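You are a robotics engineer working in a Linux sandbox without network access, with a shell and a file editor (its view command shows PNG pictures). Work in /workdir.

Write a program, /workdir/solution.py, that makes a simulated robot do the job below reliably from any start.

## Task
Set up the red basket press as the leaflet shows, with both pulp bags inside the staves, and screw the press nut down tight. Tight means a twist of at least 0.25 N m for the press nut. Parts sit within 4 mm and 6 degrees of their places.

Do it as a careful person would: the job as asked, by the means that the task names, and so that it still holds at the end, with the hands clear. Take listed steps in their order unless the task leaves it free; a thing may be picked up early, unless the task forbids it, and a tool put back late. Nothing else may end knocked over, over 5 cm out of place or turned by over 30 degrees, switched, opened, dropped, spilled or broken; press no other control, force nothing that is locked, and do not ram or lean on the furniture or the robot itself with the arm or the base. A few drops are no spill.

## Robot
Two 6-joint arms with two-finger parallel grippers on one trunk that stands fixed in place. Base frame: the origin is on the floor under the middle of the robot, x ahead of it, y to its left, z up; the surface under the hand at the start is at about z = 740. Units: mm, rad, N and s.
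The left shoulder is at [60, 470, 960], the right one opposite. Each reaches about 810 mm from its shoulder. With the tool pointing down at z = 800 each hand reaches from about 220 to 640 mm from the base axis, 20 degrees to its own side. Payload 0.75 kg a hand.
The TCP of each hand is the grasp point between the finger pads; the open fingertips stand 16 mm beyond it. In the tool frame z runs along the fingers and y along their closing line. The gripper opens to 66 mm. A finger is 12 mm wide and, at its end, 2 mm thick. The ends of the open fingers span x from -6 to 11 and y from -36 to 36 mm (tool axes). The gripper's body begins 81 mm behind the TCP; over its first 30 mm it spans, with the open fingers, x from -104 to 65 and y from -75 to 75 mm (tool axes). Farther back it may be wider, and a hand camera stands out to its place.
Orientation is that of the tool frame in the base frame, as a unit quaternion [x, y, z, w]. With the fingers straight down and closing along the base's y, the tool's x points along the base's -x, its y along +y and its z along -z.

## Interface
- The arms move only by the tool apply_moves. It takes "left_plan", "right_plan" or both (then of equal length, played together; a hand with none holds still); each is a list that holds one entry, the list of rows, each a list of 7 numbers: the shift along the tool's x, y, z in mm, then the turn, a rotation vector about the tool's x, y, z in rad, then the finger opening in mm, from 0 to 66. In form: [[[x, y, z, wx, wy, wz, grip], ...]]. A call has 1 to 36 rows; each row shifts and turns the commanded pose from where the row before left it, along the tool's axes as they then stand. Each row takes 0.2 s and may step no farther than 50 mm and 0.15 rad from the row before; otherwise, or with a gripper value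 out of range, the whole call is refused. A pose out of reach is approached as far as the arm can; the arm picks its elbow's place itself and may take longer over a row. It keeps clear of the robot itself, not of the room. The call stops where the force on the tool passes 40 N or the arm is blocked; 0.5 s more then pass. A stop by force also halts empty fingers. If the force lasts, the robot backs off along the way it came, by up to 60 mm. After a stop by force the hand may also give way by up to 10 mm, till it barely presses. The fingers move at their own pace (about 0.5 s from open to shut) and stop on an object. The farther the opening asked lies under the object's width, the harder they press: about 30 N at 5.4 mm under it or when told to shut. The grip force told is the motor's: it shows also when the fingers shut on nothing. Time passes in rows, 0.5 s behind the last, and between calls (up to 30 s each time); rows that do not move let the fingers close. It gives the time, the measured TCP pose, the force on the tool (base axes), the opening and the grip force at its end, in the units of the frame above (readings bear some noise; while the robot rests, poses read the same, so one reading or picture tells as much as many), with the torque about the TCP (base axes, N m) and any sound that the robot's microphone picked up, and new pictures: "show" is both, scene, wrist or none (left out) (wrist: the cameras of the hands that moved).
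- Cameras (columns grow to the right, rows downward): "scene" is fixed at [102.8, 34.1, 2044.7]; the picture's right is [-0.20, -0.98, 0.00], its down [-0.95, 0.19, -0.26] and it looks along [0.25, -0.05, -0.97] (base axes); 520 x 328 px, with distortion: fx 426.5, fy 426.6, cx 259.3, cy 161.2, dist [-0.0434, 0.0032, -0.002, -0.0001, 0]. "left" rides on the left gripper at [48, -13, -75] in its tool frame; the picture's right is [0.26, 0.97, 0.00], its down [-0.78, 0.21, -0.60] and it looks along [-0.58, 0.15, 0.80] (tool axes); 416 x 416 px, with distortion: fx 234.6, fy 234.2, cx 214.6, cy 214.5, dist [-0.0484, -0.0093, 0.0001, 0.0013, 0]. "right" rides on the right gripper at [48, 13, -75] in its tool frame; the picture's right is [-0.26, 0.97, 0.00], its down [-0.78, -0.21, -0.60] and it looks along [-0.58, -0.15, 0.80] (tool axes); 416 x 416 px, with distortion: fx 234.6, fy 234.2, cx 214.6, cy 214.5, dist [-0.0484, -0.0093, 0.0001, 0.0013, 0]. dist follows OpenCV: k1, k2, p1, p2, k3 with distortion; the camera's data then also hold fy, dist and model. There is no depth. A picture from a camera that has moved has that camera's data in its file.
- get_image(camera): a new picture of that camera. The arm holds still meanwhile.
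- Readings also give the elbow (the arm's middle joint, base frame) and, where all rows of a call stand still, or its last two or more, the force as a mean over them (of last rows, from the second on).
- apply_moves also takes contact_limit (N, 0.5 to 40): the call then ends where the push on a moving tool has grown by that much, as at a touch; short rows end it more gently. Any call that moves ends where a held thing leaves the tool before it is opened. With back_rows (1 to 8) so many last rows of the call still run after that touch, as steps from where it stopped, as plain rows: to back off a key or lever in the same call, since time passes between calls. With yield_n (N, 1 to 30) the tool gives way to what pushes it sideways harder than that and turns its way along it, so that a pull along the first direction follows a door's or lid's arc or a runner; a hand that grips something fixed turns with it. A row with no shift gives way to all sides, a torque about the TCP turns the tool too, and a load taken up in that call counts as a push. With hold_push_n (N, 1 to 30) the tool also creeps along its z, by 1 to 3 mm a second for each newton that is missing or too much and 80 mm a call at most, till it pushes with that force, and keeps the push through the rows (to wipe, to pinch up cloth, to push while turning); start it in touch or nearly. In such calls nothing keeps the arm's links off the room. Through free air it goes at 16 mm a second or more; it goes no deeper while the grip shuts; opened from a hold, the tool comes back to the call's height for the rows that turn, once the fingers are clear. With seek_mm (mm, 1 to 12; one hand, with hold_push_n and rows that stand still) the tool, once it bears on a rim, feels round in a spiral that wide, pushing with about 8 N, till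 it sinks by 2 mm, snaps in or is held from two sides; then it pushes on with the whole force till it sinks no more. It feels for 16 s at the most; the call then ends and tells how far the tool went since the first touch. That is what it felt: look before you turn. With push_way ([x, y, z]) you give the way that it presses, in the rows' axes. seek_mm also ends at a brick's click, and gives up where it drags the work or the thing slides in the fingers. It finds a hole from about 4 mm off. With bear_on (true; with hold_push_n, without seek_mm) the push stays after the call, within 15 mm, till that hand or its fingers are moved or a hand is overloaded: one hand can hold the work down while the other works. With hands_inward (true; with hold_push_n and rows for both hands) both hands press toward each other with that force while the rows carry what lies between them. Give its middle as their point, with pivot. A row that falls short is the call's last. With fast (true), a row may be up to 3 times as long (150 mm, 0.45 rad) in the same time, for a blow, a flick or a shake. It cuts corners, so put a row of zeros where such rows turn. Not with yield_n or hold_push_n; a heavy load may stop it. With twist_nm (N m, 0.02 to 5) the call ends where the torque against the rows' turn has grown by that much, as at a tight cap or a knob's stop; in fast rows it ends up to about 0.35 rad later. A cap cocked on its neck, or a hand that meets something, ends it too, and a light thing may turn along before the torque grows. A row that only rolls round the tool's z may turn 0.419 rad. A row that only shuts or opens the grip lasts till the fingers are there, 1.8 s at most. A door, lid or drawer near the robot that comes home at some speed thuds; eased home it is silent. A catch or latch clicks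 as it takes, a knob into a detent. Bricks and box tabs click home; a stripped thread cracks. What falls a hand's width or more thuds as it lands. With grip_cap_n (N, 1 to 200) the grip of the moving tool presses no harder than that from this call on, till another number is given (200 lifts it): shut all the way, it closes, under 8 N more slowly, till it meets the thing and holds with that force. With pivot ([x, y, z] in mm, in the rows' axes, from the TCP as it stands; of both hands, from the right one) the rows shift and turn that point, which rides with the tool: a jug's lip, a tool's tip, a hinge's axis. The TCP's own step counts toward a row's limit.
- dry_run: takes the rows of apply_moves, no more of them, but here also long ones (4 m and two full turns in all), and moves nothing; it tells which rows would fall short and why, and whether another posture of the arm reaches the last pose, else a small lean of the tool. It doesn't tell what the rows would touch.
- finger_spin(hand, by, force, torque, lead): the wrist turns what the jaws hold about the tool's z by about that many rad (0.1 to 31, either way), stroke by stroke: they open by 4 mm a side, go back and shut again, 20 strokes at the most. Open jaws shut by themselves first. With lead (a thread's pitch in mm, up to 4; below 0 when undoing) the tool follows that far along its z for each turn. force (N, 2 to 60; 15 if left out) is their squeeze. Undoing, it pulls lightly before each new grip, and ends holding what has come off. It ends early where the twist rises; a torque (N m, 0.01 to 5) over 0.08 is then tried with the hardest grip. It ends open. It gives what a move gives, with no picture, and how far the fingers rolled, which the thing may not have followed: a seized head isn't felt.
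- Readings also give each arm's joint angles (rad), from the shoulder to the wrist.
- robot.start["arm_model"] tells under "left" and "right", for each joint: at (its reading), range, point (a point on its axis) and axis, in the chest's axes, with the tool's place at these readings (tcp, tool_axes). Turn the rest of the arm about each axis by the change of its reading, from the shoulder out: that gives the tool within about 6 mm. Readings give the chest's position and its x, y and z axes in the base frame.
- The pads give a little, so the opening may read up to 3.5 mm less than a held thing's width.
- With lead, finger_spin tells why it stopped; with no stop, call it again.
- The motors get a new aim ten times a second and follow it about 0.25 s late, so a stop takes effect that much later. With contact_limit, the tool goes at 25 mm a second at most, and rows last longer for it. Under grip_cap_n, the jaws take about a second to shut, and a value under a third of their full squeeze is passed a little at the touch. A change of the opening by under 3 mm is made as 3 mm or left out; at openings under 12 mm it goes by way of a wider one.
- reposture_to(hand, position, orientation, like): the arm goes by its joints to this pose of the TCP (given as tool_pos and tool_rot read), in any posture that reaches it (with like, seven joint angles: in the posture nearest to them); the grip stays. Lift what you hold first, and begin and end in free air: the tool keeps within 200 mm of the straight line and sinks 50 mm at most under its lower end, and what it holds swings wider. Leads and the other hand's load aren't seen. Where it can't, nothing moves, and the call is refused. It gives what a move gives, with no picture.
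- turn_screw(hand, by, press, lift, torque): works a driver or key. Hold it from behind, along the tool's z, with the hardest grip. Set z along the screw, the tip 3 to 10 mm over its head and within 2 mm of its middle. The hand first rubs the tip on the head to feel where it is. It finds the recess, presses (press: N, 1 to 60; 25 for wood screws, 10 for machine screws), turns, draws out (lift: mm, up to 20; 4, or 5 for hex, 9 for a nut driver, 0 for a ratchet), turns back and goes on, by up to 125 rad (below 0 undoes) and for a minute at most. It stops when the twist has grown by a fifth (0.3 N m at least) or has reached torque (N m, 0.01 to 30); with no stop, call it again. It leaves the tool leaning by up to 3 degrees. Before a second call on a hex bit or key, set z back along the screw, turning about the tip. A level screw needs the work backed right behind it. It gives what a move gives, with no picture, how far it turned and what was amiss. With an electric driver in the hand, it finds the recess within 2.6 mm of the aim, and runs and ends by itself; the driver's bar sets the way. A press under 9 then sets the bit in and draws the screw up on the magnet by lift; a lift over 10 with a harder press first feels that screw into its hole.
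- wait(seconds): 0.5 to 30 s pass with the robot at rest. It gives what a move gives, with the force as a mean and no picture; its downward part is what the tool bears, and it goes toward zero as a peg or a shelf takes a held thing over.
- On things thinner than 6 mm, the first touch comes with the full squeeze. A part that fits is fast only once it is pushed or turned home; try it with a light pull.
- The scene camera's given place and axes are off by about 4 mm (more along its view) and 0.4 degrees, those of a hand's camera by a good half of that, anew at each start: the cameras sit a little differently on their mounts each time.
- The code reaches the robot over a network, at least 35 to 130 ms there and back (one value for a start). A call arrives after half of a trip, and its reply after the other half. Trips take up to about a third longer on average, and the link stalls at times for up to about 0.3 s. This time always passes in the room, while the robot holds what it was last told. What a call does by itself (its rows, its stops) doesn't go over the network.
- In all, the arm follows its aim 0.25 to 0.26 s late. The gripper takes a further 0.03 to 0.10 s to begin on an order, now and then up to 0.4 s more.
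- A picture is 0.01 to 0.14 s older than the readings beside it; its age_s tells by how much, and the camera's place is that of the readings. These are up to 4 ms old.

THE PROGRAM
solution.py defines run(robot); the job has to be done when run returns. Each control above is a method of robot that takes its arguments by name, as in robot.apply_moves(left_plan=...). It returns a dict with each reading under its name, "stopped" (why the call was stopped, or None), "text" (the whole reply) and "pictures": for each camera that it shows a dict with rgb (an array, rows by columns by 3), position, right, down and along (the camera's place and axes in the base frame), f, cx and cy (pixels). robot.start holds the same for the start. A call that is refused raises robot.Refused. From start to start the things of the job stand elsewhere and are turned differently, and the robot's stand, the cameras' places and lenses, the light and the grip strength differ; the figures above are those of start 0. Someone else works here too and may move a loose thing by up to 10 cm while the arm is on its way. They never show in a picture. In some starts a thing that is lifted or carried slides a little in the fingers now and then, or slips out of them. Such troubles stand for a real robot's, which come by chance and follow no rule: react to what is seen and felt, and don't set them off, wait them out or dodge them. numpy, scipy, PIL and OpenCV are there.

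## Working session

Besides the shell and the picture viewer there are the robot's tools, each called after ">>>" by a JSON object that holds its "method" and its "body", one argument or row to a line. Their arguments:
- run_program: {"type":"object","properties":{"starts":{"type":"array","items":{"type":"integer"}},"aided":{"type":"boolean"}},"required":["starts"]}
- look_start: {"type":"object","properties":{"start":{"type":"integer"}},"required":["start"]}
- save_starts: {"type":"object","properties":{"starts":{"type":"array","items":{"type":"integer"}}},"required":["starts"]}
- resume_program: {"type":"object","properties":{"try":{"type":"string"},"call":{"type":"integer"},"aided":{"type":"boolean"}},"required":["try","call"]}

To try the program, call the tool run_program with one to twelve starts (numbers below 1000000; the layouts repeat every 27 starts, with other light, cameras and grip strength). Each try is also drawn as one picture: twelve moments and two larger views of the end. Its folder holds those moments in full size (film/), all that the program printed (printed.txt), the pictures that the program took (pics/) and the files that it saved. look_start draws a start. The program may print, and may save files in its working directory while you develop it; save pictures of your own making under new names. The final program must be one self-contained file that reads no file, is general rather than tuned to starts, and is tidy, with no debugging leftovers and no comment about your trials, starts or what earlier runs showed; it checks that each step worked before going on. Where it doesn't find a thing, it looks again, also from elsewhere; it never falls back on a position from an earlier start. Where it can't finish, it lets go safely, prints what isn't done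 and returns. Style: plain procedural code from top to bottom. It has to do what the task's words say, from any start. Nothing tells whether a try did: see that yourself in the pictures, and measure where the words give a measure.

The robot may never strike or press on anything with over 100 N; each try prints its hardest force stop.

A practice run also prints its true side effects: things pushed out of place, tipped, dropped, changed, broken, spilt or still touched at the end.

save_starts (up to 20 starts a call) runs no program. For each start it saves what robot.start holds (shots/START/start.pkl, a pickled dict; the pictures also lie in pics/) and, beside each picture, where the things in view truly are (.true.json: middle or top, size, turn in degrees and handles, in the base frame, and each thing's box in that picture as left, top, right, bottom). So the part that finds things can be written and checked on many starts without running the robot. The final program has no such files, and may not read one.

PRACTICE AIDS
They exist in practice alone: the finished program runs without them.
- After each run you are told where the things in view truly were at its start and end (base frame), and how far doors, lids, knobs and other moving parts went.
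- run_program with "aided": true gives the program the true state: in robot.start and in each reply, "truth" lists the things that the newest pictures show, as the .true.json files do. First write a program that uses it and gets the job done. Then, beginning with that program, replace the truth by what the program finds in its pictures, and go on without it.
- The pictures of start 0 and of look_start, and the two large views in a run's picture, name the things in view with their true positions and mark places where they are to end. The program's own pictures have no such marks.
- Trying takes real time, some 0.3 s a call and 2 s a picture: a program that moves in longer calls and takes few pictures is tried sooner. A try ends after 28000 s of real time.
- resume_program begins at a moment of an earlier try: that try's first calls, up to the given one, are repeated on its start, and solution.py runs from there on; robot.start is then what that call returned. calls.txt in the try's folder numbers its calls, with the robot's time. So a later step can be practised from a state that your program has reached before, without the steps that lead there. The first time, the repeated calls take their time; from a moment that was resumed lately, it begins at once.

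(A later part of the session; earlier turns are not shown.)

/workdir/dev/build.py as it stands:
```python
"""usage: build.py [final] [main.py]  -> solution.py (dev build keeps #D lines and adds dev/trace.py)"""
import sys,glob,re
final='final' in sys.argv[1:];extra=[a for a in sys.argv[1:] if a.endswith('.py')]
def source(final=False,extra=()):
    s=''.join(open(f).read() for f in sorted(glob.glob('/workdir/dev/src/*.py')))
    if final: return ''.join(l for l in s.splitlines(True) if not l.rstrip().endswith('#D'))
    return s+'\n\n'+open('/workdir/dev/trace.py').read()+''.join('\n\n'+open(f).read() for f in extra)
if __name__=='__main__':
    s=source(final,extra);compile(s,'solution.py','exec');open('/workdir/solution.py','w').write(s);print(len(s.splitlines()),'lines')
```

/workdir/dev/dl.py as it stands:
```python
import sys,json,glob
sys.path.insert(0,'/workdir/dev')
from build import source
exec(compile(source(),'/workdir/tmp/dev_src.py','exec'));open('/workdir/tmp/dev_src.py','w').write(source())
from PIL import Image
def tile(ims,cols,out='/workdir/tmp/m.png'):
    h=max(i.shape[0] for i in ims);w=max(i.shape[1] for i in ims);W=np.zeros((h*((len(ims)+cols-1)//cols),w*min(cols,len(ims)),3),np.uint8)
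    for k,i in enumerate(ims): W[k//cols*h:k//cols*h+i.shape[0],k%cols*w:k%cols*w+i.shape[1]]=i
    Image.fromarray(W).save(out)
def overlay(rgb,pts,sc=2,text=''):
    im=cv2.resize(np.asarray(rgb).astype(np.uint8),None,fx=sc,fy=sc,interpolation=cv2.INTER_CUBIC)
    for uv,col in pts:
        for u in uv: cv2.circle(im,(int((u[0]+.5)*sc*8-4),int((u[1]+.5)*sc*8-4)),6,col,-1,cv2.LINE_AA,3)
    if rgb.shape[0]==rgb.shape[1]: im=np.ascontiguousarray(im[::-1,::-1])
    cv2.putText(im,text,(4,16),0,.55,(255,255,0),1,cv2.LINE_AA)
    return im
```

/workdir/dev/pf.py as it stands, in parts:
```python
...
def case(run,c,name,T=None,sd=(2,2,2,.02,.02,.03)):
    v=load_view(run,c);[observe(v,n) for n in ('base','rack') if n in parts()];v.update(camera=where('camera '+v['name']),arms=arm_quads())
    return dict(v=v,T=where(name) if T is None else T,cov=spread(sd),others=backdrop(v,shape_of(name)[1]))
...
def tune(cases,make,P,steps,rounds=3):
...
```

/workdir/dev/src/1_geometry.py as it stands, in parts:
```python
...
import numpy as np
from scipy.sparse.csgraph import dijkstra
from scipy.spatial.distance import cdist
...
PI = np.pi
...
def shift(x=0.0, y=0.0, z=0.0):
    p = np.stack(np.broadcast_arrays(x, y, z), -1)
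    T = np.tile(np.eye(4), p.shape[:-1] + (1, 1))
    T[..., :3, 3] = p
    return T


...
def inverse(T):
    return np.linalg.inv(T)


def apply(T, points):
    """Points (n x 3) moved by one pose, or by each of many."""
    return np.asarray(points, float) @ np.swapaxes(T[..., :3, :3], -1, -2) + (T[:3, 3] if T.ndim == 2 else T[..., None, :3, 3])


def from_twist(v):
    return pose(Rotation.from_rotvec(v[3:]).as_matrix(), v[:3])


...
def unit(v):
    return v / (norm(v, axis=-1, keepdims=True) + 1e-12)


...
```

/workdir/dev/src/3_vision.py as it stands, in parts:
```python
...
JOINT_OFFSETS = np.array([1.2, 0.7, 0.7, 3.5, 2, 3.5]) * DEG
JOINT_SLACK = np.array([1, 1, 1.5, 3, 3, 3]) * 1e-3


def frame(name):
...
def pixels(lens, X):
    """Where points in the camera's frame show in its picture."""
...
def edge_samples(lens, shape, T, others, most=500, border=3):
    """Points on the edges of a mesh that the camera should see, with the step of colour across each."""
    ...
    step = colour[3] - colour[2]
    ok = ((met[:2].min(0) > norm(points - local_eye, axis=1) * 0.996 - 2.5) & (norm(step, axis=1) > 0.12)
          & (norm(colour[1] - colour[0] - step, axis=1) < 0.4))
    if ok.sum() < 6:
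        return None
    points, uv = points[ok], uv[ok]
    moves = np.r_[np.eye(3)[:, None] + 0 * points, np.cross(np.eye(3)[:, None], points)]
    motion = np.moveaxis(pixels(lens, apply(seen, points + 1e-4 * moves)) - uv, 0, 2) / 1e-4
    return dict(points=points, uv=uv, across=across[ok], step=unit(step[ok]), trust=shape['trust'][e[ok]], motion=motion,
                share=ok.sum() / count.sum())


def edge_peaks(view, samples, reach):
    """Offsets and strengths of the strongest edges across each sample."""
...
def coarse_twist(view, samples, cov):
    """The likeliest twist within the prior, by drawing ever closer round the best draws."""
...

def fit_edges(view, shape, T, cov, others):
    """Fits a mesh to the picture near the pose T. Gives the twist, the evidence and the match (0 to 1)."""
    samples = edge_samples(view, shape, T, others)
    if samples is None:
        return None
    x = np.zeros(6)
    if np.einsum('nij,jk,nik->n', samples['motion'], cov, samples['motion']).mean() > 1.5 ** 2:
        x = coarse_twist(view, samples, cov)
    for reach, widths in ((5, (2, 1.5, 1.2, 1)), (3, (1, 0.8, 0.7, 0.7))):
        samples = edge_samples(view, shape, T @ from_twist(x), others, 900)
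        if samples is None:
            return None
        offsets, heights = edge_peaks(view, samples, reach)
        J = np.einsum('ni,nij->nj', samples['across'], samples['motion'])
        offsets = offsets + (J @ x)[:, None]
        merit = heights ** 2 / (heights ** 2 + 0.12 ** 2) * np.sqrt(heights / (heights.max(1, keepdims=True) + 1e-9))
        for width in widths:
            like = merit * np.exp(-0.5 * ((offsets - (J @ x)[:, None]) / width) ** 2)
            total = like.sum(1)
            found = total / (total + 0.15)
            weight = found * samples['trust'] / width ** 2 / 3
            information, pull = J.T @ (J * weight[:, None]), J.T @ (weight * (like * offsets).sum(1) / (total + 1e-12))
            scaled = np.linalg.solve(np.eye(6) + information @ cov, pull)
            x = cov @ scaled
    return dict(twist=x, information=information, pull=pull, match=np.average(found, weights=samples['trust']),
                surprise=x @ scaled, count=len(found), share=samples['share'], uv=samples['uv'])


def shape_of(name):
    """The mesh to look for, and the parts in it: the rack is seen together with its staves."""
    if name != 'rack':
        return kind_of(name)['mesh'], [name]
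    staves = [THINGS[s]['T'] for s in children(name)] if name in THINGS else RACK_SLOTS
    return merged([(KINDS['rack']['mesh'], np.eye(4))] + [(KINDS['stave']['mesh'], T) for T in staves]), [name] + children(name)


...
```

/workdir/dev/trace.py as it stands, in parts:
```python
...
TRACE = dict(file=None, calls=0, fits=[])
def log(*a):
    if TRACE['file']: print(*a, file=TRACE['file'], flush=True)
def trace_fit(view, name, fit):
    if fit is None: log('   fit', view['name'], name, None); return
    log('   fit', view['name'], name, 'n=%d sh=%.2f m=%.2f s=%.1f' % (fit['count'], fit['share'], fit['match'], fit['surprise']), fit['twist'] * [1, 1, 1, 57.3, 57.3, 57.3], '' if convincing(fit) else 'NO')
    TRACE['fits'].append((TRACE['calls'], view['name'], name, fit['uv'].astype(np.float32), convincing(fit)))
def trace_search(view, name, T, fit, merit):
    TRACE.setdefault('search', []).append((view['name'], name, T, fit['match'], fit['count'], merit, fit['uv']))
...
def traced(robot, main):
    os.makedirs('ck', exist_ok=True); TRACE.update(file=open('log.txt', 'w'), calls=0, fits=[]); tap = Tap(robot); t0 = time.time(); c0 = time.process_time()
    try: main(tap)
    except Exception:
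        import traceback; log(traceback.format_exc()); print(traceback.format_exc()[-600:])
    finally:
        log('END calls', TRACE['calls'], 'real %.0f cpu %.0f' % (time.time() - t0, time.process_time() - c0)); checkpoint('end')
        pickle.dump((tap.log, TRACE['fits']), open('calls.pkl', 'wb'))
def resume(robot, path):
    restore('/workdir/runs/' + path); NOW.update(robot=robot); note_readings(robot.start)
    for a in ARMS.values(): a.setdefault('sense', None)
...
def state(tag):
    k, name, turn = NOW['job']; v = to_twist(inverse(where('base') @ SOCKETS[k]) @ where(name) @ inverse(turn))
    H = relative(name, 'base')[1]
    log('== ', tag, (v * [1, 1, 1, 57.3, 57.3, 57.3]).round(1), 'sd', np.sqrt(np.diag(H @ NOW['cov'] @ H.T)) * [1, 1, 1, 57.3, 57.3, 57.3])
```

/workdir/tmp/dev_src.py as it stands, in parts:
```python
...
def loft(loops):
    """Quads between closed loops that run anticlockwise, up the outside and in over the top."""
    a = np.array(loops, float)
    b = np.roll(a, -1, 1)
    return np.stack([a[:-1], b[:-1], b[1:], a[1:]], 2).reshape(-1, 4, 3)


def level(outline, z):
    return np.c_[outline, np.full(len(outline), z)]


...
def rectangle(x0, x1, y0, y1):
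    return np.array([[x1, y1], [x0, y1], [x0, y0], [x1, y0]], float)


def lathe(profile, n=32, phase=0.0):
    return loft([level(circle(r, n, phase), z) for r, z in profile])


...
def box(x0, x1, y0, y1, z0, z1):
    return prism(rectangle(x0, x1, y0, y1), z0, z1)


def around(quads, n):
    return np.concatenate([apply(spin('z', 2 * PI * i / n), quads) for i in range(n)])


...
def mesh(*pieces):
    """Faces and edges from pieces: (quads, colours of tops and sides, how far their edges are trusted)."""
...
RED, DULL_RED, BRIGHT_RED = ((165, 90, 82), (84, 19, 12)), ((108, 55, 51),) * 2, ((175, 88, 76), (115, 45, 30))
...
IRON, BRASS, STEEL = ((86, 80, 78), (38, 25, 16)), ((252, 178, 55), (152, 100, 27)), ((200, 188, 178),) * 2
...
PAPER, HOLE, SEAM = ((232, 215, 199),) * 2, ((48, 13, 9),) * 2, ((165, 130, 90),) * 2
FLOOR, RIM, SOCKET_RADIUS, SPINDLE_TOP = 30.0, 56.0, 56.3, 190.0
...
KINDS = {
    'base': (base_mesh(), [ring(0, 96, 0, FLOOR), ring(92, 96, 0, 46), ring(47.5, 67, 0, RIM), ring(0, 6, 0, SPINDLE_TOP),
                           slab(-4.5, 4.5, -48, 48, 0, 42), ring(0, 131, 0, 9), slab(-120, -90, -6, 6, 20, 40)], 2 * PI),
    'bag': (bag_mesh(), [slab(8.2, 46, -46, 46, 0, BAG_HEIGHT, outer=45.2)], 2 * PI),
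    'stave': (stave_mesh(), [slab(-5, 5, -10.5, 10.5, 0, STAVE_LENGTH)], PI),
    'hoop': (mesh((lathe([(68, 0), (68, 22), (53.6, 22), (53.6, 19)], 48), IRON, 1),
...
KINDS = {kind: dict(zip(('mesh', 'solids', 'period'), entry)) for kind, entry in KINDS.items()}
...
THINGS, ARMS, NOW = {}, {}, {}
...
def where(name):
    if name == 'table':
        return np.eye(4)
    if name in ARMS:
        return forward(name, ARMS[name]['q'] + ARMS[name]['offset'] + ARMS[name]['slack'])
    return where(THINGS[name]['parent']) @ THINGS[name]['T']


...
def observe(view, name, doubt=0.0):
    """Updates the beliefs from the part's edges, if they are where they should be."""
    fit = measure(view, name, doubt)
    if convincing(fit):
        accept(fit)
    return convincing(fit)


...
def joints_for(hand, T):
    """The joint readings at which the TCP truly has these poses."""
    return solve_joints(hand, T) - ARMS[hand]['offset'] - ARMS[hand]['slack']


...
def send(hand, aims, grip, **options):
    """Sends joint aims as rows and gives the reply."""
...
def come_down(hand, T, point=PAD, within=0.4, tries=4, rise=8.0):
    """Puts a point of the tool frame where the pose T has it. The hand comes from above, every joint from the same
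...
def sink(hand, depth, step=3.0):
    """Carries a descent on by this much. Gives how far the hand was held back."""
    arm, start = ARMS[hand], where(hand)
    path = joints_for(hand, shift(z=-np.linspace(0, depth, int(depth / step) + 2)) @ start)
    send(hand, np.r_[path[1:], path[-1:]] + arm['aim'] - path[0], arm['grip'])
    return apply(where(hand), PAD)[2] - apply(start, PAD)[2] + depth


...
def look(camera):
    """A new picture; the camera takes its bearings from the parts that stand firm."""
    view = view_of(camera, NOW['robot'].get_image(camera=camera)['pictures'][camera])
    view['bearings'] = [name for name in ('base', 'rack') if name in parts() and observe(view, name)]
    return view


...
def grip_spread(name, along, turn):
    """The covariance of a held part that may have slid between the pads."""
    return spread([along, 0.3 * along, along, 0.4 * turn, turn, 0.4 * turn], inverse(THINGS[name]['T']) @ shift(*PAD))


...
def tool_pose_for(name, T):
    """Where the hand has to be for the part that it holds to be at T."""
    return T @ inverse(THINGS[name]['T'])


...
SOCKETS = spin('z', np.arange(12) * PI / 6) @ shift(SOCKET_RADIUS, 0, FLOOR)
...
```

View /workdir/tmp/m.png

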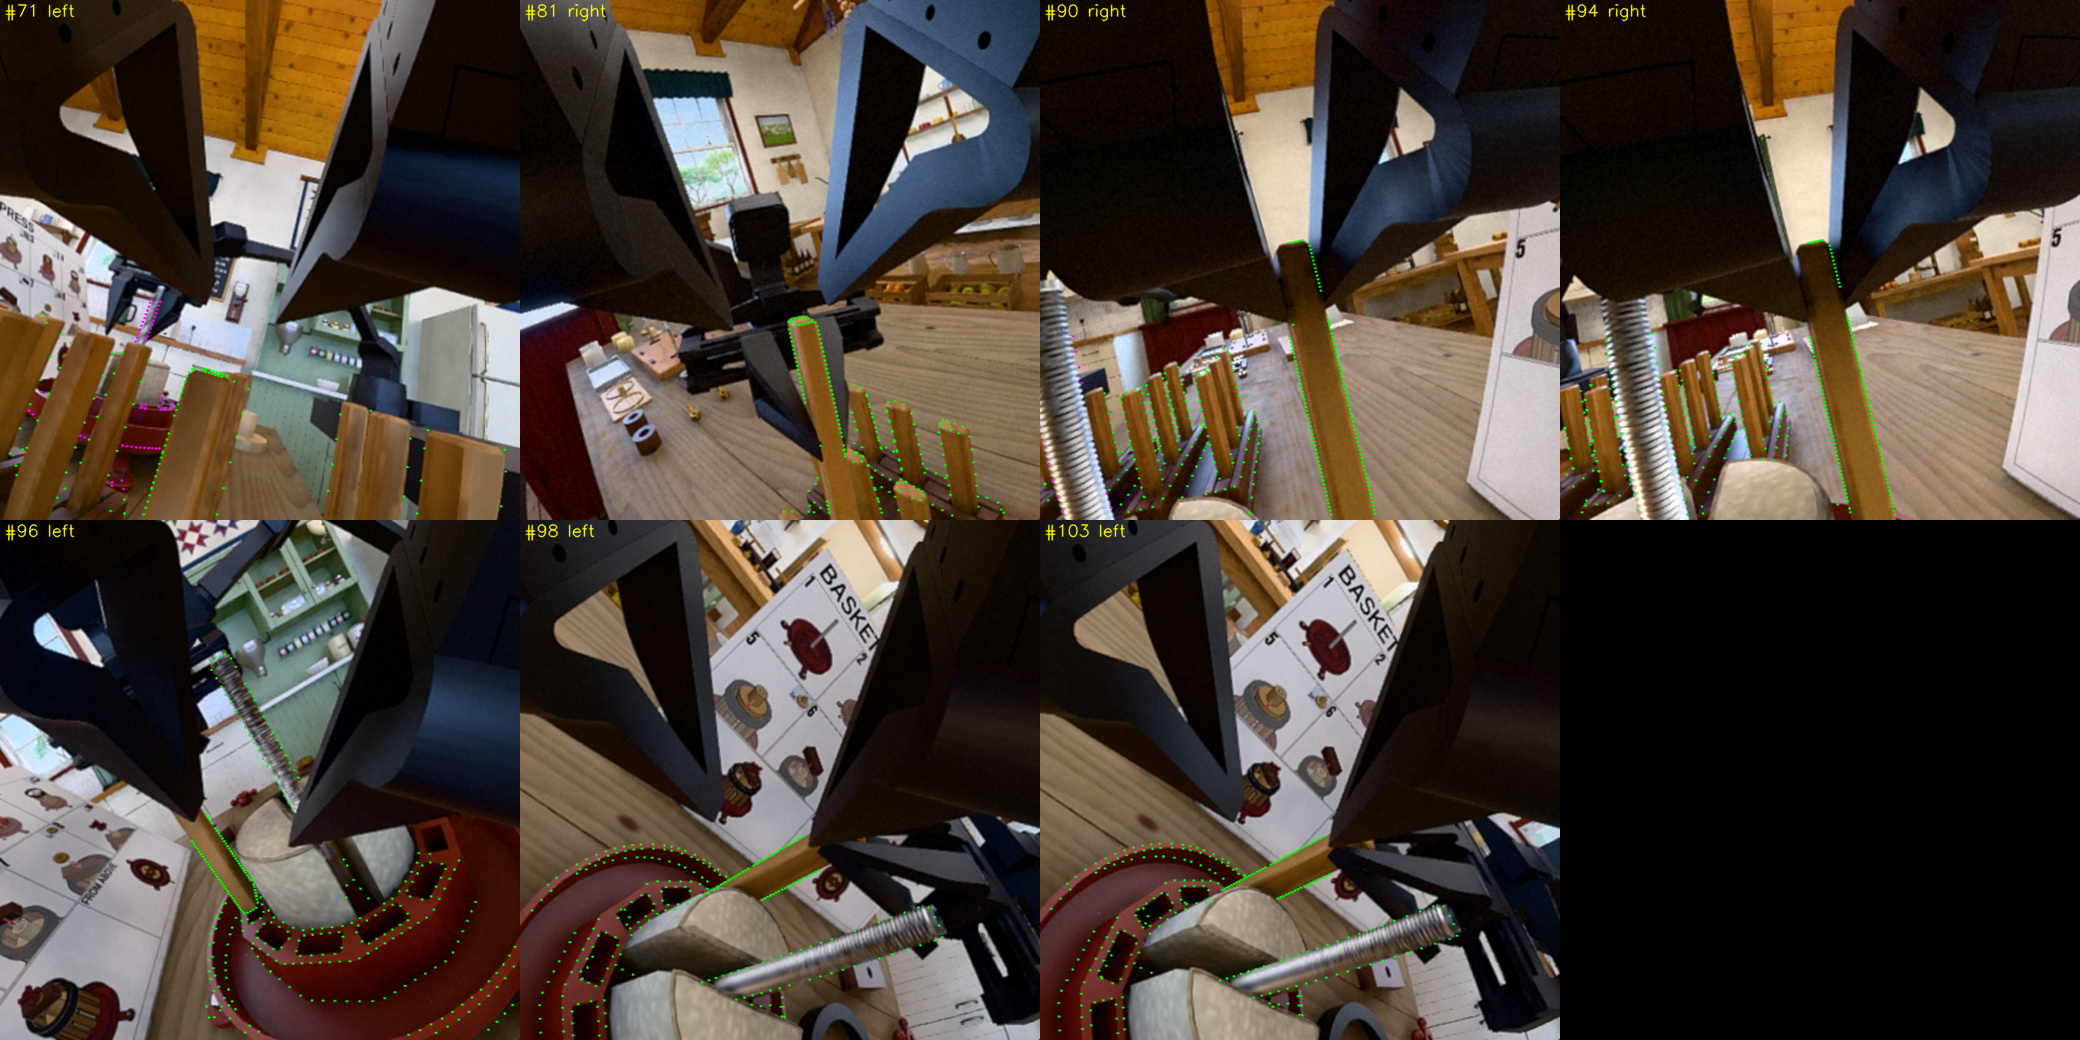

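```bash
cd /workdir; cat > dev/m5.py <<'E'
def nudge(hand, offsets):
    arm, start = ARMS[hand], where(hand)
    path = joints_for(hand, shift(*np.array([(0, 0, 0)] + list(offsets), float).T) @ start)
    send(hand, path[1:] + arm['aim'] - path[0], arm['grip'])
def main(robot):
    resume(robot, '017_start1/ck/end0103.gz')
    hand = 'right'
    for d in [(0, -2, 0), (0, -2, 0), (0, 2, 0), (0, 2, 0), (0, 2, 0), (0, 2, 0), (0, -4, 0), (-2, 0, 0), (-2, 0, 0), (2, 0, 0), (2, 0, 0), (2, 0, 0), (2, 0, 0), (-4, 0, 0), (0, 0, -4), (0, 0, -4)]:
        nudge(hand, [d, d]); state(d)
    observe(look('left'), NOW['job'][1]); state('seen')
def run(robot): traced(robot, main)
E
python dev/build.py dev/m5.py
```

```text
1528 lines
```

>>> {"method": "resume_program", "body": {
  "try": "runs/017_start1",
  "call": 103
}}

```text
start 1: the program ran to its end; ended at 215 s after 17 calls; force stops 0; side effects: bp stave3 is still touched; picture: runs/018_start1/film.png
truly, at the start (base frame, mm): oak stave middle [329.0, 205.0, 803.0], turned -94.0 degrees; oak stave middle [325.0, 155.0, 803.0], turned -94.0 degrees; oak stave middle [321.0, 105.0, 803.0], turned -94.0 degrees; oak stave middle [395.0, 200.0, 803.0], turned -94.0 degrees; oak stave middle [391.0, 150.0, 803.0], turned -94.0 degrees; oak stave middle [387.0, 100.0, 803.0], turned -94.0 degrees; oak stave middle [460.0, 195.0, 803.0], turned -94.0 degrees; oak stave middle [456.0, 145.0, 803.0], turned -94.0 degrees; oak stave middle [453.0, 95.0, 803.0], turned -94.0 degrees; oak stave middle [526.0, 190.0, 803.0], turned -94.0 degrees; oak stave middle [522.0, 140.0, 803.0], turned -94.0 degrees; oak stave middle [518.0, 90.0, 803.0], turned -94.0 degrees; pulp bag middle [352.0, -37.0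, 775.0], turned 169.0 degrees; pulp bag middle [397.0, -171.0, 775.0], turned -94.0 degrees; iron hoop middle [511.0, -324.0, 751.0], turned -97.0 degrees; pressing plate middle [361.0, -298.0, 765.0], turned 69.0 degrees
truly, at the end (base frame, mm): oak stave middle [329.0, 205.0, 803.0], turned -94.0 degrees; oak stave middle [325.0, 155.0, 803.0], turned -94.0 degrees; oak stave middle [321.0, 105.0, 803.0], turned -94.0 degrees; oak stave middle [576.0, -100.0, 836.0], turned -89.0 degrees; oak stave middle [391.0, 150.0, 803.0], turned -94.0 degrees; oak stave middle [387.0, 100.0, 803.0], turned -94.0 degrees; oak stave middle [460.0, 195.0, 803.0], turned -94.0 degrees; oak stave middle [456.0, 145.0, 803.0], turned -94.0 degrees; oak stave middle [453.0, 95.0, 803.0], turned -94.0 degrees; oak stave middle [526.0, 190.0, 803.0], turned -94.0 degrees; oak stave middle [522.0, 140.0, 803.0], turned -94.0 degrees; oak stave middle [518.0, 90.0, 803.0], turned -94.0 degrees; pulp bag middle [494.0, -101.0, 805.0], turned 89.0 degrees; pulp bag middle [547.0, -97.0, 805.0], turned -88.0 degrees; iron hoop middle [511.0, -324.0, 751.0], turned -97.0 degrees; pressing plate middle [361.0, -298.0, 765.0], turned 69.0 degrees
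```

```bash
cd /workdir; cat runs/018_start1/log.txt | sed 's/ sd .*//; s/lag.*F/F/' | cut -c1-190 | sed 's/  */ /g'
```

```text
 move#104 right 2 F [ 0.8 -0.6 4.6] gap 9.1 
== (0, -2, 0) [ 0. 1.4 23.6 0.4 -0.2 -0. ]
 move#105 right 2 F [ 1.2 -0.3 1.1] gap 9.1 
== (0, -2, 0) [-2. -0.1 20.7 0.1 -0.2 0.4]
 move#106 right 2 F [-0.4 -0.1 2.3] gap 9.1 
== (0, 2, 0) [-2.5 -0.4 19.7 -0. -0.1 0.5]
 move#107 right 2 F [-2. -1.1 1.4] gap 9.1 
== (0, 2, 0) [-2.6 -0.7 17.6 -0.1 0. 0.5]
 move#108 right 2 F [-2.6 -1.1 1.1] gap 9.1 
== (0, 2, 0) [-2.6 -0.9 15.5 -0.3 0.1 0.3]
 move#109 right 2 F [-3.9 -2.2 0.2] gap 9.1 
== (0, 2, 0) [-2. -0.2 14.2 -0.6 0.3 0.2]
 move#110 right 2 F [ 1.1 -0.1 0.5] gap 9.1 
== (0, -4, 0) [-1.9 -0.2 14.1 -0.6 0.3 0.2]
 move#111 right 2 F [ 4.2 1.7 -0.5] gap 9.1 
== (-2, 0, 0) [-2.6 -0.5 12.2 -0.6 0.3 0.2]
 move#112 right 2 F [6.6 2.5 0.5] gap 9.1 
== (-2, 0, 0) [-3.9 -1.2 9.1 -0.5 0.4 0.1]
 move#113 right 2 F [ 2. 0.6 -0.6] gap 9.1 
== (2, 0, 0) [-3.9 -1.4 8.9 -0.5 0.4 0.1]
 move#114 right 2 F [-0.9 -0.9 -0.1] gap 9.1 
== (2, 0, 0) [-3.8 -1.6 10.6 -0.7 0.4 0.4]
 move#115 right 2 F [-4.1 -1.7 1.1] gap 9.1 
== (2, 0, 0) [-2.2 -0.7 13.8 -0.5 0.2 0.6]
 move#116 right 2 F [-4.9 -3.1 0.5] gap 9.1 
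== (2, 0, 0) [-1. 0.1 13.9 -0.5 0.3 0.7]
 move#117 right 2 F [ 4.9 2.1 -0.8] gap 9.1 
== (-4, 0, 0) [-2.5 -0.5 10.1 -0.5 0.5 0.4]
 move#118 right 2 F [0.2 0.6 0. ] gap 9.1 
== (0, 0, -4) [-2.6 -0.5 10. -0.5 0.5 0.4]
 move#119 right 2 F [-0.5 0.4 1.1] gap 9.1 
== (0, 0, -4) [-1.8 -0. 10.2 -0.4 0.2 0.5]
 picture #120 ['left']
 fit left base n=200 sh=0.22 m=0.58 s=0.9 [ 0.14 0.15 0.14 0. -0.07 0.02] 
 fit left rack None
 fit left stave 5 n=42 sh=0.22 m=0.74 s=0.7 [ 0.39 0.13 0.12 0.18 -0.08 0.03] 
== seen [-1.4 0.1 10.3 -0.3 0.1 0.5]
END calls 120 real 19 cpu 0
CHECKPOINT end 120
```

```bash
cd /workdir; cat > dev/m5.py <<'E'
def nudge(hand, offsets):
    arm, start = ARMS[hand], where(hand)
    path = joints_for(hand, shift(*np.array([(0, 0, 0)] + list(offsets), float).T) @ start)
    send(hand, path[1:] + arm['aim'] - path[0], arm['grip'])
def main(robot):
    resume(robot, '018_start1/ck/end0120.gz')
    hand = 'right'; k, name, turn = NOW['job']; goal = lambda o: where('base') @ SOCKETS[k] @ shift(*o) @ turn
    foot = lambda: (inverse(where('base') @ SOCKETS[k]) @ where(name))[:3, 3].round(1)
    for r, a in [(0, 0)] + [(r, a) for r in (1.5, 2.8) for a in np.arange(8) * PI / 4]:
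        nudge(hand, [(0, 0, z) for z in np.linspace(0, 38 - foot()[2], 5)[1:]]); ARMS[hand]['sense'] = None
        o = (r * np.cos(a), r * np.sin(a), 30)
        come_down(hand, tool_pose_for(name, goal(o)), THINGS[name]['T'][:3, 3], within=1.5, tries=2)
        observe(look('left'), name, grip_spread(name, .5, .02))
        come_down(hand, tool_pose_for(name, goal(o)), THINGS[name]['T'][:3, 3], within=0.8, tries=3)
        out = [foot()]
        sink(hand, foot()[2] - 19); out.append(foot())
        for R in (2.5, 4.5):
            t = np.arange(1, 17) * PI / 4; rr = R * np.minimum(1, np.minimum(t, 4 * PI - t) / 2)
            nudge(hand, np.c_[rr * np.cos(t), rr * np.sin(t), 0 * t]); out.append(foot())
        sink(hand, 5); out.append(foot())
        log('TRIAL', np.round(o[:2], 1), *out)
def run(robot): traced(robot, main)
E
python dev/build.py dev/m5.py
```

```text
1539 lines
```

>>> {"method": "resume_program", "body": {
  "try": "runs/018_start1",
  "call": 120
}}

```text
start 1: the program ran to its end; ended at 574 s after 174 calls; force stops 0; side effects: bp stave3 is still touched; picture: runs/019_start1/film.png
truly, at the start (base frame, mm): oak stave middle [329.0, 205.0, 803.0], turned -94.0 degrees; oak stave middle [325.0, 155.0, 803.0], turned -94.0 degrees; oak stave middle [321.0, 105.0, 803.0], turned -94.0 degrees; oak stave middle [395.0, 200.0, 803.0], turned -94.0 degrees; oak stave middle [391.0, 150.0, 803.0], turned -94.0 degrees; oak stave middle [387.0, 100.0, 803.0], turned -94.0 degrees; oak stave middle [460.0, 195.0, 803.0], turned -94.0 degrees; oak stave middle [456.0, 145.0, 803.0], turned -94.0 degrees; oak stave middle [453.0, 95.0, 803.0], turned -94.0 degrees; oak stave middle [526.0, 190.0, 803.0], turned -94.0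 degrees; oak stave middle [522.0, 140.0, 803.0], turned -94.0 degrees; oak stave middle [518.0, 90.0, 803.0], turned -94.0 degrees; pulp bag middle [352.0, -37.0, 775.0], turned 169.0 degrees; pulp bag middle [397.0, -171.0, 775.0], turned -94.0 degrees; iron hoop middle [511.0, -324.0, 751.0], turned -97.0 degrees; pressing plate middle [361.0, -298.0, 765.0], turned 69.0 degrees
truly, at the end (base frame, mm): oak stave middle [329.0, 205.0, 803.0], turned -94.0 degrees; oak stave middle [325.0, 155.0, 803.0], turned -94.0 degrees; oak stave middle [321.0, 105.0, 803.0], turned -94.0 degrees; oak stave middle [577.0, -99.0, 851.0], turned -92.0 degrees; oak stave middle [391.0, 150.0, 803.0], turned -94.0 degrees; oak stave middle [387.0, 100.0, 803.0], turned -94.0 degrees; oak stave middle [460.0, 195.0, 803.0], turned -94.0 degrees; oak stave middle [456.0, 145.0, 803.0], turned -94.0 degrees; oak stave middle [453.0, 95.0, 803.0], turned -94.0 degrees; oak stave middle [526.0, 190.0, 803.0], turned -94.0 degrees; oak stave middle [522.0, 140.0, 803.0], turned -94.0 degrees; oak stave middle [518.0, 90.0, 803.0], turned -94.0 degrees; pulp bag middle [494.0, -101.0, 805.0], turned 89.0 degrees; pulp bag middle [545.0, -98.0, 805.0], turned -90.0 degrees; iron hoop middle [511.0, -324.0, 751.0], turned -97.0 degrees; pressing plate middle [361.0, -298.0, 765.0], turned 69.0 degrees
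```

```bash
cd /workdir; grep "TRIAL\|fit left stave\|END\|Error" runs/019_start1/log.txt | cut -c1-190 | sed 's/  */ /g'
```

```text
 fit left stave 5 n=60 sh=0.27 m=0.77 s=3.1 [ 0.97 2.55 0.01 1.39 -0.32 0.17] 
TRIAL [0. 0.] [-0.6 0.2 29.6] [ 1.4 2.6 24. ] [-3.4 -0.3 9.4] [-3.6 -1.2 8.6] [-3.1 -1.1 8.8]
 fit left stave 5 n=60 sh=0.28 m=0.78 s=1.9 [ 0.73 1.87 -0.1 1.32 -0.32 0.27] 
TRIAL [1.5 0. ] [ 1.9 0.6 29.4] [ 3. 2.6 26.9] [ 2.2 4.2 26.2] [ 1.1 3.6 25.7] [ 2.4 4.9 25.6]
 fit left stave 5 n=58 sh=0.28 m=0.78 s=1.1 [ 0.55 -2.08 -0. -1.06 -0.16 0.23] 
TRIAL [1.1 1.1] [-0.3 2.6 30.2] [ 0.9 5.2 25.3] [-0.1 6.7 25.2] [-0.4 5.1 24.5] [ 0.4 5.8 24.3]
 fit left stave 5 n=61 sh=0.29 m=0.77 s=0.7 [ 0.62 -1.44 0.11 -0.71 -0.23 0.19] 
TRIAL [0. 1.5] [-0.1 1.9 29.4] [ 0.8 3.8 24.4] [ 0.8 6.2 24.2] [-0.6 5.4 23.4] [ 0.3 5.7 23.4]
 fit left stave 5 n=53 sh=0.25 m=0.75 s=0.5 [-0.05 -1.45 -0.12 -0.75 0.06 0.18] 
TRIAL [-1.1 1.1] [-2.2 -0.1 29.7] [-0.8 1.7 23.2] [-0.8 3.4 22.8] [-2.5 3.2 22.6] [-1.9 3.8 22.4]
 fit left stave 5 n=55 sh=0.26 m=0.77 s=1.4 [-0.29 -2.32 -0.12 -1.23 0.19 0.2 ] 
TRIAL [-1.5 0. ] [-0.7 -0.1 29.1] [-0.4 0.5 21.1] [-2.4 -0.5 11.8] [-3.4 -2.6 8. ] [-2.9 -2.4 8.5]
 fit left stave 5 n=57 sh=0.27 m=0.80 s=2.3 [ 1.16 2.31 0.27 1.29 -0.5 0.16] 
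TRIAL [-1.1 -1.1] [-1.4 -0.6 29.8] [-0.5 1.2 23.3] [-1.3 2.8 23. ] [-2.4 1.4 22.5] [-2. 2. 22.3]
 fit left stave 5 n=58 sh=0.28 m=0.77 s=0.8 [-0.27 -1.74 -0.14 -0.86 0.15 0.18] 
TRIAL [-0. -1.5] [ 1. -0.6 32. ] [ 0.8 0.3 21.4] [-1.5 -1.1 11.5] [-2. -3. 9.3] [-1.4 -2.6 9.5]
 fit left stave 5 n=63 sh=0.30 m=0.78 s=2.6 [ 0.64 2.89 0.01 1.82 -0.36 0.1 ] 
TRIAL [ 1.1 -1.1] [ 1.2 -1. 30.7] [ 1.7 0.4 22.3] [-0.8 -0.8 10.7] [-1.9 -2.9 6.5] [-1.4 -2.8 6.7]
 fit left stave 5 n=64 sh=0.30 m=0.77 s=4.0 [ 0.17 4.13 -0.13 2.26 -0.08 0.03] 
TRIAL [2.8 0. ] [ 2.8 -0.3 29. ] [ 3.4 1.2 24.1] [-0.6 -0.4 11.2] [-1.2 -1.6 8.4] [-0.4 -1.4 8.4]
 fit left stave 5 n=61 sh=0.29 m=0.75 s=0.9 [ 0.19 1.95 -0.01 1.05 -0.07 0.04] 
TRIAL [2. 2.] [-0.7 1.4 28.6] [ 1.2 3.4 25.2] [ 1.2 6.3 25. ] [ 0.4 5.9 24.5] [ 1.4 6.7 24.2]
 fit left stave 5 n=57 sh=0.28 m=0.79 s=0.8 [-0.25 -1.76 -0.12 -0.93 0.14 0.18] 
TRIAL [0. 2.8] [-0.2 1.5 26.6] [ 0.1 2.7 24.2] [-0.2 4.4 23.9] [-1. 3.2 23.1] [-0.1 4.5 22.9]
 fit left stave 5 n=57 sh=0.27 m=0.79 s=0.7 [-0.63 -0.72 -0.38 -0.54 0.38 0.32] 
TRIAL [-2. 2.] [-1.4 3.4 30.6] [ 0.6 4.4 22.8] [ 0.2 6.3 22.4] [-2.2 6. 22.2] [-1.2 6.7 21.9]
 fit left stave 5 n=53 sh=0.25 m=0.77 s=1.4 [-0.48 -2.25 -0.13 -1.2 0.27 0.16] 
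TRIAL [-2.8 0. ] [-2.3 -0. 30.6] [-1.9 0.9 21.8] [-2.6 2.5 21.4] [-3.7 2.5 21.1] [-2.5 2.9 21.1]
 fit left stave 5 n=51 sh=0.24 m=0.77 s=0.4 [-0.05 -1.26 -0.02 -0.69 0.07 0.18] 
TRIAL [-2. -2.] [-0.6 -1. 32.1] [ 0.1 -0.5 19.9] [-1.7 -0.5 13.8] [-3.6 -2.5 11. ] [-2.9 -2.2 11.1]
 fit left stave 5 n=63 sh=0.30 m=0.79 s=8.0 [ 2.11 4.67 0.87 2.6 -1.02 -0.24] 
TRIAL [-0. -2.8] [ 0.2 -2.8 30.4] [ 1.3 -1.2 21.4] [-0.6 -1.3 14.7] [-1.6 -3.5 10.7] [-0.7 -3.6 10.8]
 fit left stave 5 n=60 sh=0.29 m=0.77 s=8.6 [ 1.43 5.32 0.79 3.19 -0.75 -0.18] 
TRIAL [ 2. -2.] [ 2.5 -1.8 31.6] [ 3.4 0.2 23.7] [ 2.1 0.4 22.9] [ 0.9 0.9 22.3] [ 2.1 1.5 22.2]
END calls 294 real 352 cpu 4
```

```bash
cd /workdir; export OMP_NUM_THREADS=1 OPENBLAS_NUM_THREADS=1
python - <<'E'
p='dev/src/3_vision.py'; s=open(p).read()
s=s.replace('''    return dict(points=points, uv=uv, across=across[ok], step=unit(step[ok]), trust=shape['trust'][e[ok]], motion=motion,
                share=ok.sum() / count.sum())''','''    swell = (pixels(lens, apply(seen, points + 0.1 * unit(shape['sides'][e[ok]].sum(1)))) - uv) / 0.1
    return dict(points=points, uv=uv, across=across[ok], step=unit(step[ok]), trust=shape['trust'][e[ok]], motion=motion,
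                swell=swell, share=ok.sum() / count.sum())''')
a=s.index("def fit_edges");b=s.index("def shape_of")
s=s[:a]+'''def fit_edges(view, shape, T, cov, others):
    """Fits a mesh to the picture near the pose T. Gives the twist, the evidence and the match (0 to 1).
    A seventh unknown lets the mesh swell, so that its apparent thickness says little about its distance."""
    samples = edge_samples(view, shape, T, others)
    if samples is None:
        return None
    x = np.zeros(7)
    if np.einsum('nij,jk,nik->n', samples['motion'], cov, samples['motion']).mean() > 1.5 ** 2:
        x[:6] = coarse_twist(view, samples, cov)
    cov = block_diag(cov, SWELL ** 2)
    for reach, widths in ((5, (2, 1.5, 1.2, 1)), (3, (1, 0.8, 0.7, 0.7))):
        samples = edge_samples(view, shape, T @ from_twist(x[:6]), others, 900)
        if samples is None:
            return None
        offsets, heights = edge_peaks(view, samples, reach)
        J = np.einsum('ni,nij->nj', samples['across'], np.dstack([samples['motion'], samples['swell']]))
        offsets = offsets + (J[:, :6] @ x[:6])[:, None]
        merit = heights ** 2 / (heights ** 2 + 0.12 ** 2) * np.sqrt(heights / (heights.max(1, keepdims=True) + 1e-9))
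        for width in widths:
            like = merit * np.exp(-0.5 * ((offsets - (J @ x)[:, None]) / width) ** 2)
            total = like.sum(1)
            found = total / (total + 0.15)
            weight = found * samples['trust'] / width ** 2 / 3
            information, pull = J.T @ (J * weight[:, None]), J.T @ (weight * (like * offsets).sum(1) / (total + 1e-12))
            scaled = np.linalg.solve(np.eye(7) + information @ cov, pull)
            x = cov @ scaled
    shared = information[:6, 6] / (information[6, 6] + SWELL ** -2)
    trace_edges(samples, found, (like * offsets).sum(1) / (total + 1e-12) - J @ x, x)  #D
    return dict(twist=x[:6], information=information[:6, :6] - np.outer(shared, information[6, :6]), pull=pull[:6] - shared * pull[6],
                match=np.average(found, weights=samples['trust']), surprise=x @ scaled, count=len(found),
                share=samples['share'], uv=samples['uv'])


'''+s[b:]
s=s.replace("JOINT_SLACK = np.array([1, 1, 1.5, 3, 3, 3]) * 1e-3\n","JOINT_SLACK = np.array([1, 1, 1.5, 3, 3, 3]) * 1e-3\nSWELL = 0.2\n")
open(p,'w').write(s)
p='dev/src/1_geometry.py'; s=open(p).read()
s=s.replace("from scipy.sparse","from scipy.linalg import block_diag\nfrom scipy.sparse")
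open(p,'w').write(s)
p='dev/trace.py'; s=open(p).read()
s=s.replace("def trace_search","def trace_edges(samples, found, residual, x): TRACE['edges'] = (samples, found, residual, x)\ndef trace_search")
s=s.replace("57.3], '' if convincing","57.3], 'sw %.2f' % TRACE['edges'][3][6], '' if convincing")
open(p,'w').write(s)
E
cat > tmp/a.py <<'E'
exec(open('/workdir/dev/pf.py').read())
C=[case(r,c,'base',sd=(1,1,1,.005,.005,.005)) for r,c in (('017',96),('017',98),('013',56),('013',62),('013',69),('013',90))]
ims=[]
for c in C:
    f=fit_edges(c['v'],KINDS['base']['mesh'],c['T'],c['cov'],c['others']);s,found,res,x=TRACE['edges'];print(f['match'],x)
    uv=s['uv'];off=np.clip((uv.min(0)+uv.max(0))/2-130,0,416-260).astype(int)
    ims.append(overlay(c['v']['rgb'][off[1]:off[1]+260,off[0]:off[0]+260],[(uv[found>.6]-off,(0,255,0)),(uv[(found<=.6)&(found>.3)]-off,(255,255,0)),(uv[found<=.3]-off,(0,200,255))],2.6))
tile(ims,3)
E
python tmp/a.py
```

```text
0.6505385636241408 [ 0.19  0.01 -0.02  0.   -0.    0.    0.13]
0.5937006414810769 [-0.12  0.1   0.35 -0.   -0.    0.    0.03]
0.7282227186497167 [-0.06  0.01  0.04  0.    0.    0.    0.16]
0.5476351703980282 [-2.32 -0.57 -0.02  0.   -0.   -0.    0.01]
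0.5416901508393469 [-0.04 -0.   -0.13  0.   -0.01 -0.    0.06]
0.6155385115670569 [-0.04  0.19  0.29 -0.   -0.    0.    0.1 ]
```

View /workdir/tmp/m.png

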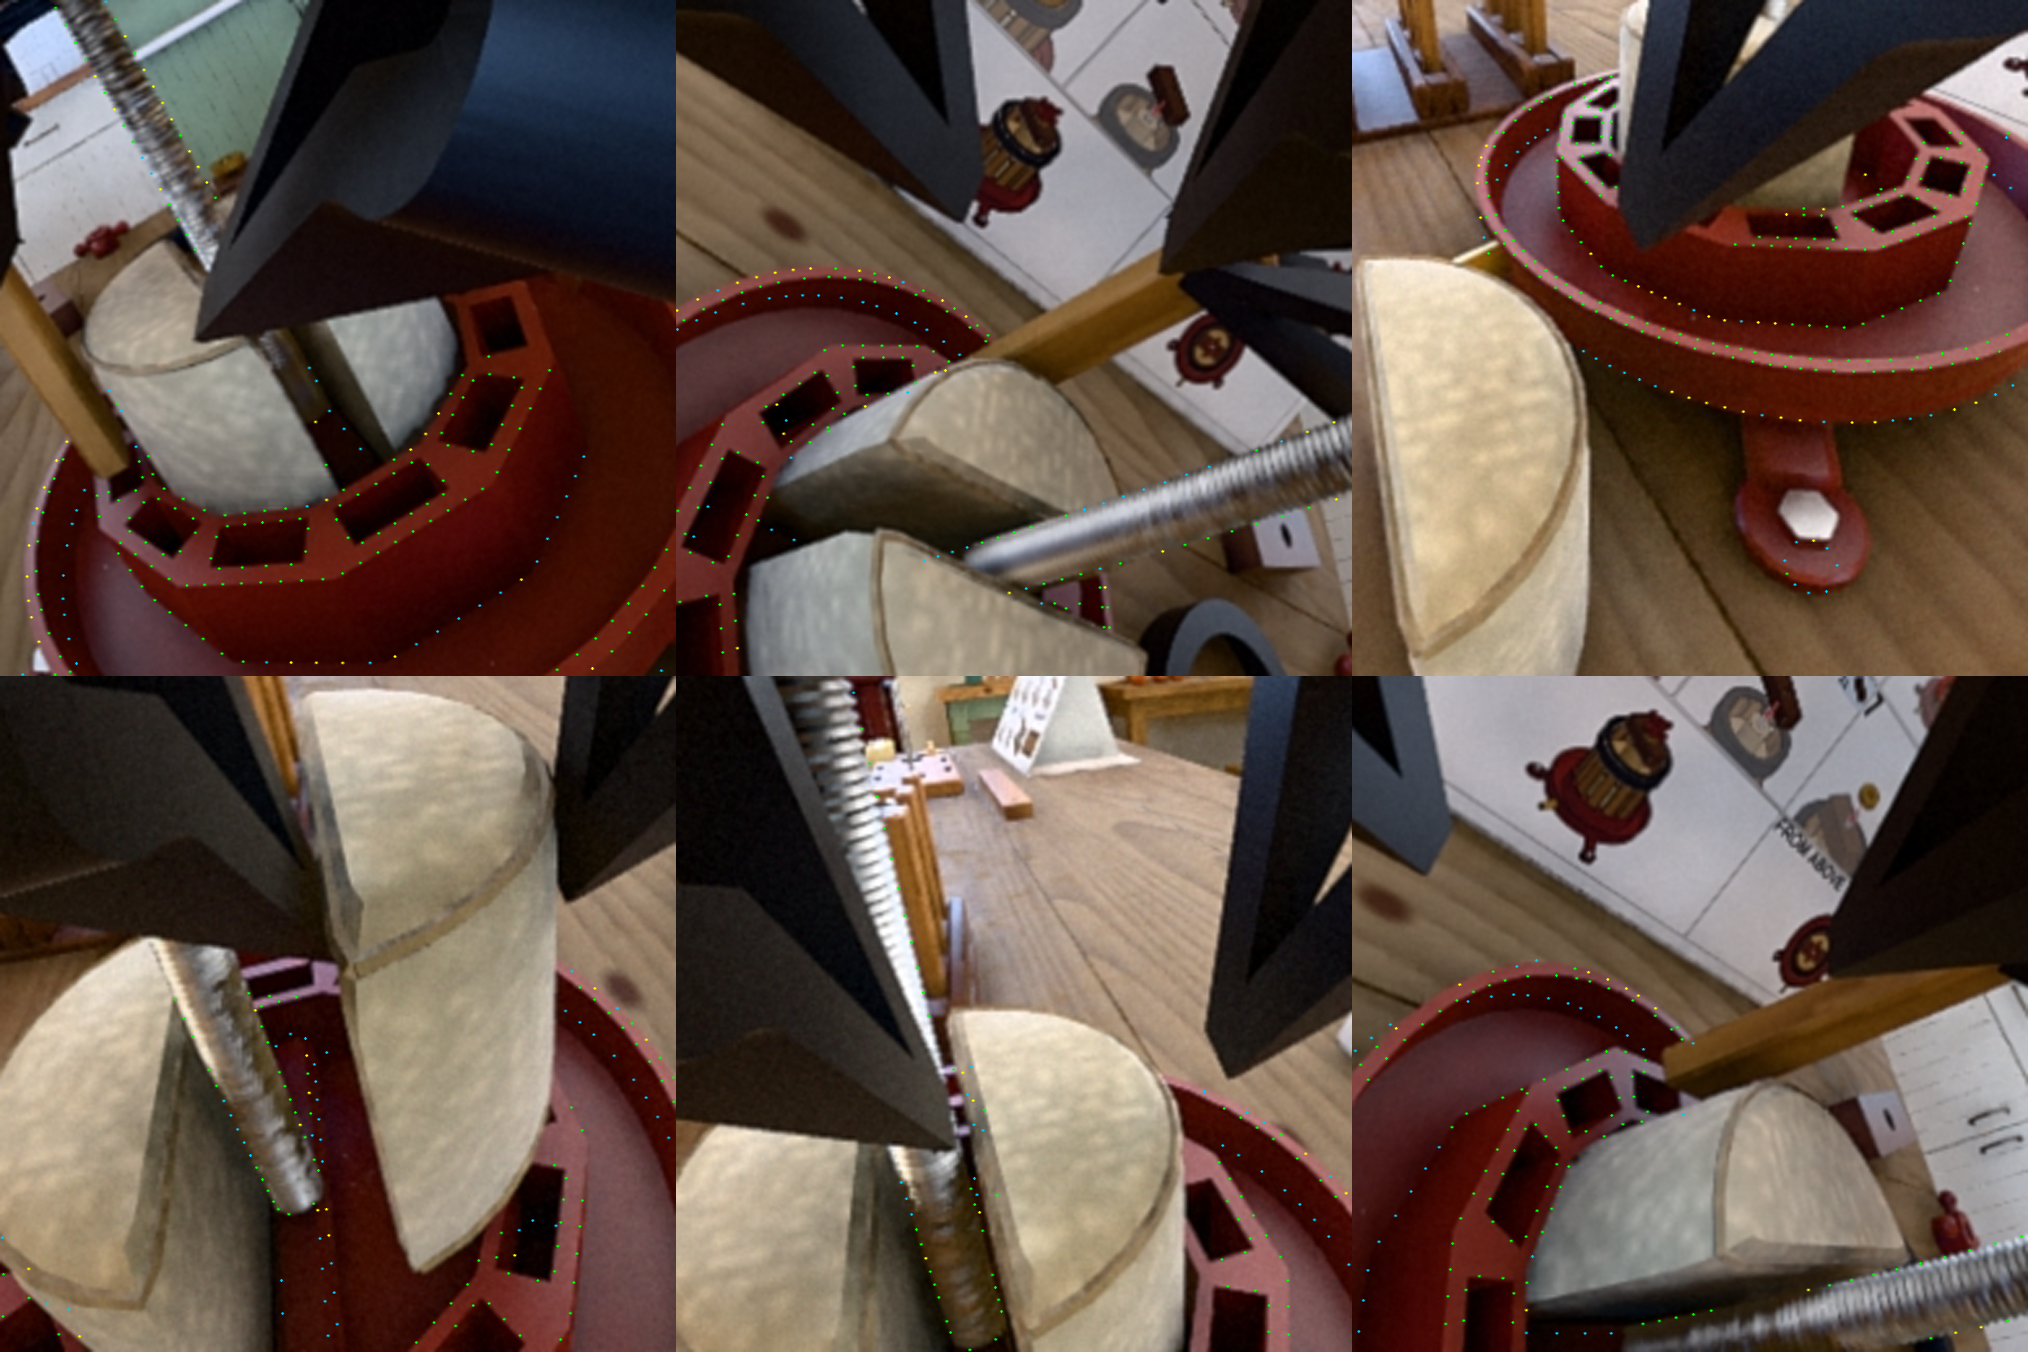

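```bash
cd /workdir; export OMP_NUM_THREADS=1 OPENBLAS_NUM_THREADS=1; cat > tmp/a.py <<'E'
exec(open('/workdir/dev/pf.py').read())
C=[case(r,c,'base',sd=(1,1,1,.005,.005,.005)) for r,c in (('017',96),('017',98),('013',56),('013',62),('013',69),('013',90))]
def make(ro,ri,zt,zb,zf,ao,ai,sr,sx,sy,rs,top):
    corner, t = 1 / np.cos(PI / 12), np.tan(PI / 12)
    cell = np.array([[ao, ao * t], [ai, ai * t], [ai, -ai * t], [ao, -ao * t]])
    socket = rectangle(sr - sx, sr + sx, -sy, sy)
    return mesh((lathe([(ro, zb), (ro, zt), (ri, zt), (ri, zf)], 48), RED, .3),(lathe([(ro, zt), (ri, zt)], 48)[:0], RED, 1),
                (lathe([(ri, zf), (0, zf)], 48), DULL_RED, 0),
                (lathe([(ao * corner, zf), (ao * corner, RIM)], 12, PI / 12), RED, .3),
                (lathe([(ai * corner, RIM), (ai * corner, FLOOR)], 12, PI / 12), RED, .1),
                (around(loft([level(cell, RIM), level(socket, RIM)]), 12), RED, 1),
                (around(loft([level(socket, RIM), level(socket, FLOOR)]), 12), HOLE, 0),
                (box(-4.4, 4.4, -47.7, 47.7, FLOOR, 42), RED, 0),
                (lathe([(rs, 42), (rs, top), (0, top)], 24), STEEL, 0.3),
                (around(lathe([(6, 4), (6, 7), (0, 7)], 6) + [117, 0, 0], 3), STEEL, 0.1),
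                (around(lathe([(14, 0), (14, 4), (0, 4)], 8) + [117, 0, 0], 3), DULL_RED, 0))
P=dict(ro=95.8,ri=92.7,zt=45.3,zb=28.5,zf=27,ao=65.4,ai=47.7,sr=56.3,sx=5.45,sy=11.1,rs=5.9,top=190)
tune(C,make,P,dict(zf=1.5,ro=.3,ri=.3,zt=.4,zb=1,ao=.2,ai=.2,sr=.2,sx=.15,sy=.15,rs=.2,top=1),3)
E
time python tmp/a.py
```

```text
0 [0.7  0.68 0.76 0.66 0.66 0.71] {'ro': 95.8, 'ri': 92.7, 'zt': 45.3, 'zb': 28.5, 'zf': 27, 'ao': 65.4, 'ai': 47.7, 'sr': 56.3, 'sx': 5.45, 'sy': 11.1, 'rs': 5.9, 'top': 190}
1 [0.71 0.7  0.78 0.68 0.7  0.72] {'ro': 96.1, 'ri': 92.7, 'zt': 46.1, 'zb': 28.5, 'zf': 24.0, 'ao': 65.6, 'ai': 47.7, 'sr': 56.3, 'sx': 5.3, 'sy': 11.1, 'rs': 5.7, 'top': 189}
2 [0.72 0.69 0.79 0.68 0.7  0.72] {'ro': 96.1, 'ri': 92.7, 'zt': 46.1, 'zb': 28.5, 'zf': 24.0, 'ao': 65.6, 'ai': 47.9, 'sr': 56.3, 'sx': 5.45, 'sy': 10.95, 'rs': 5.7, 'top': 189}
[0.71 0.7  0.79 0.7  0.71 0.73] {'ro': 96.25, 'ri': 92.7, 'zt': 46.1, 'zb': 28.5, 'zf': 23.25, 'ao': 65.6, 'ai': 47.9, 'sr': 56.2, 'sx': 5.45, 'sy': 10.95, 'rs': 5.7, 'top': 189.5}
real	0m52.942s
user	0m52.640s
sys	0m0.120s
```

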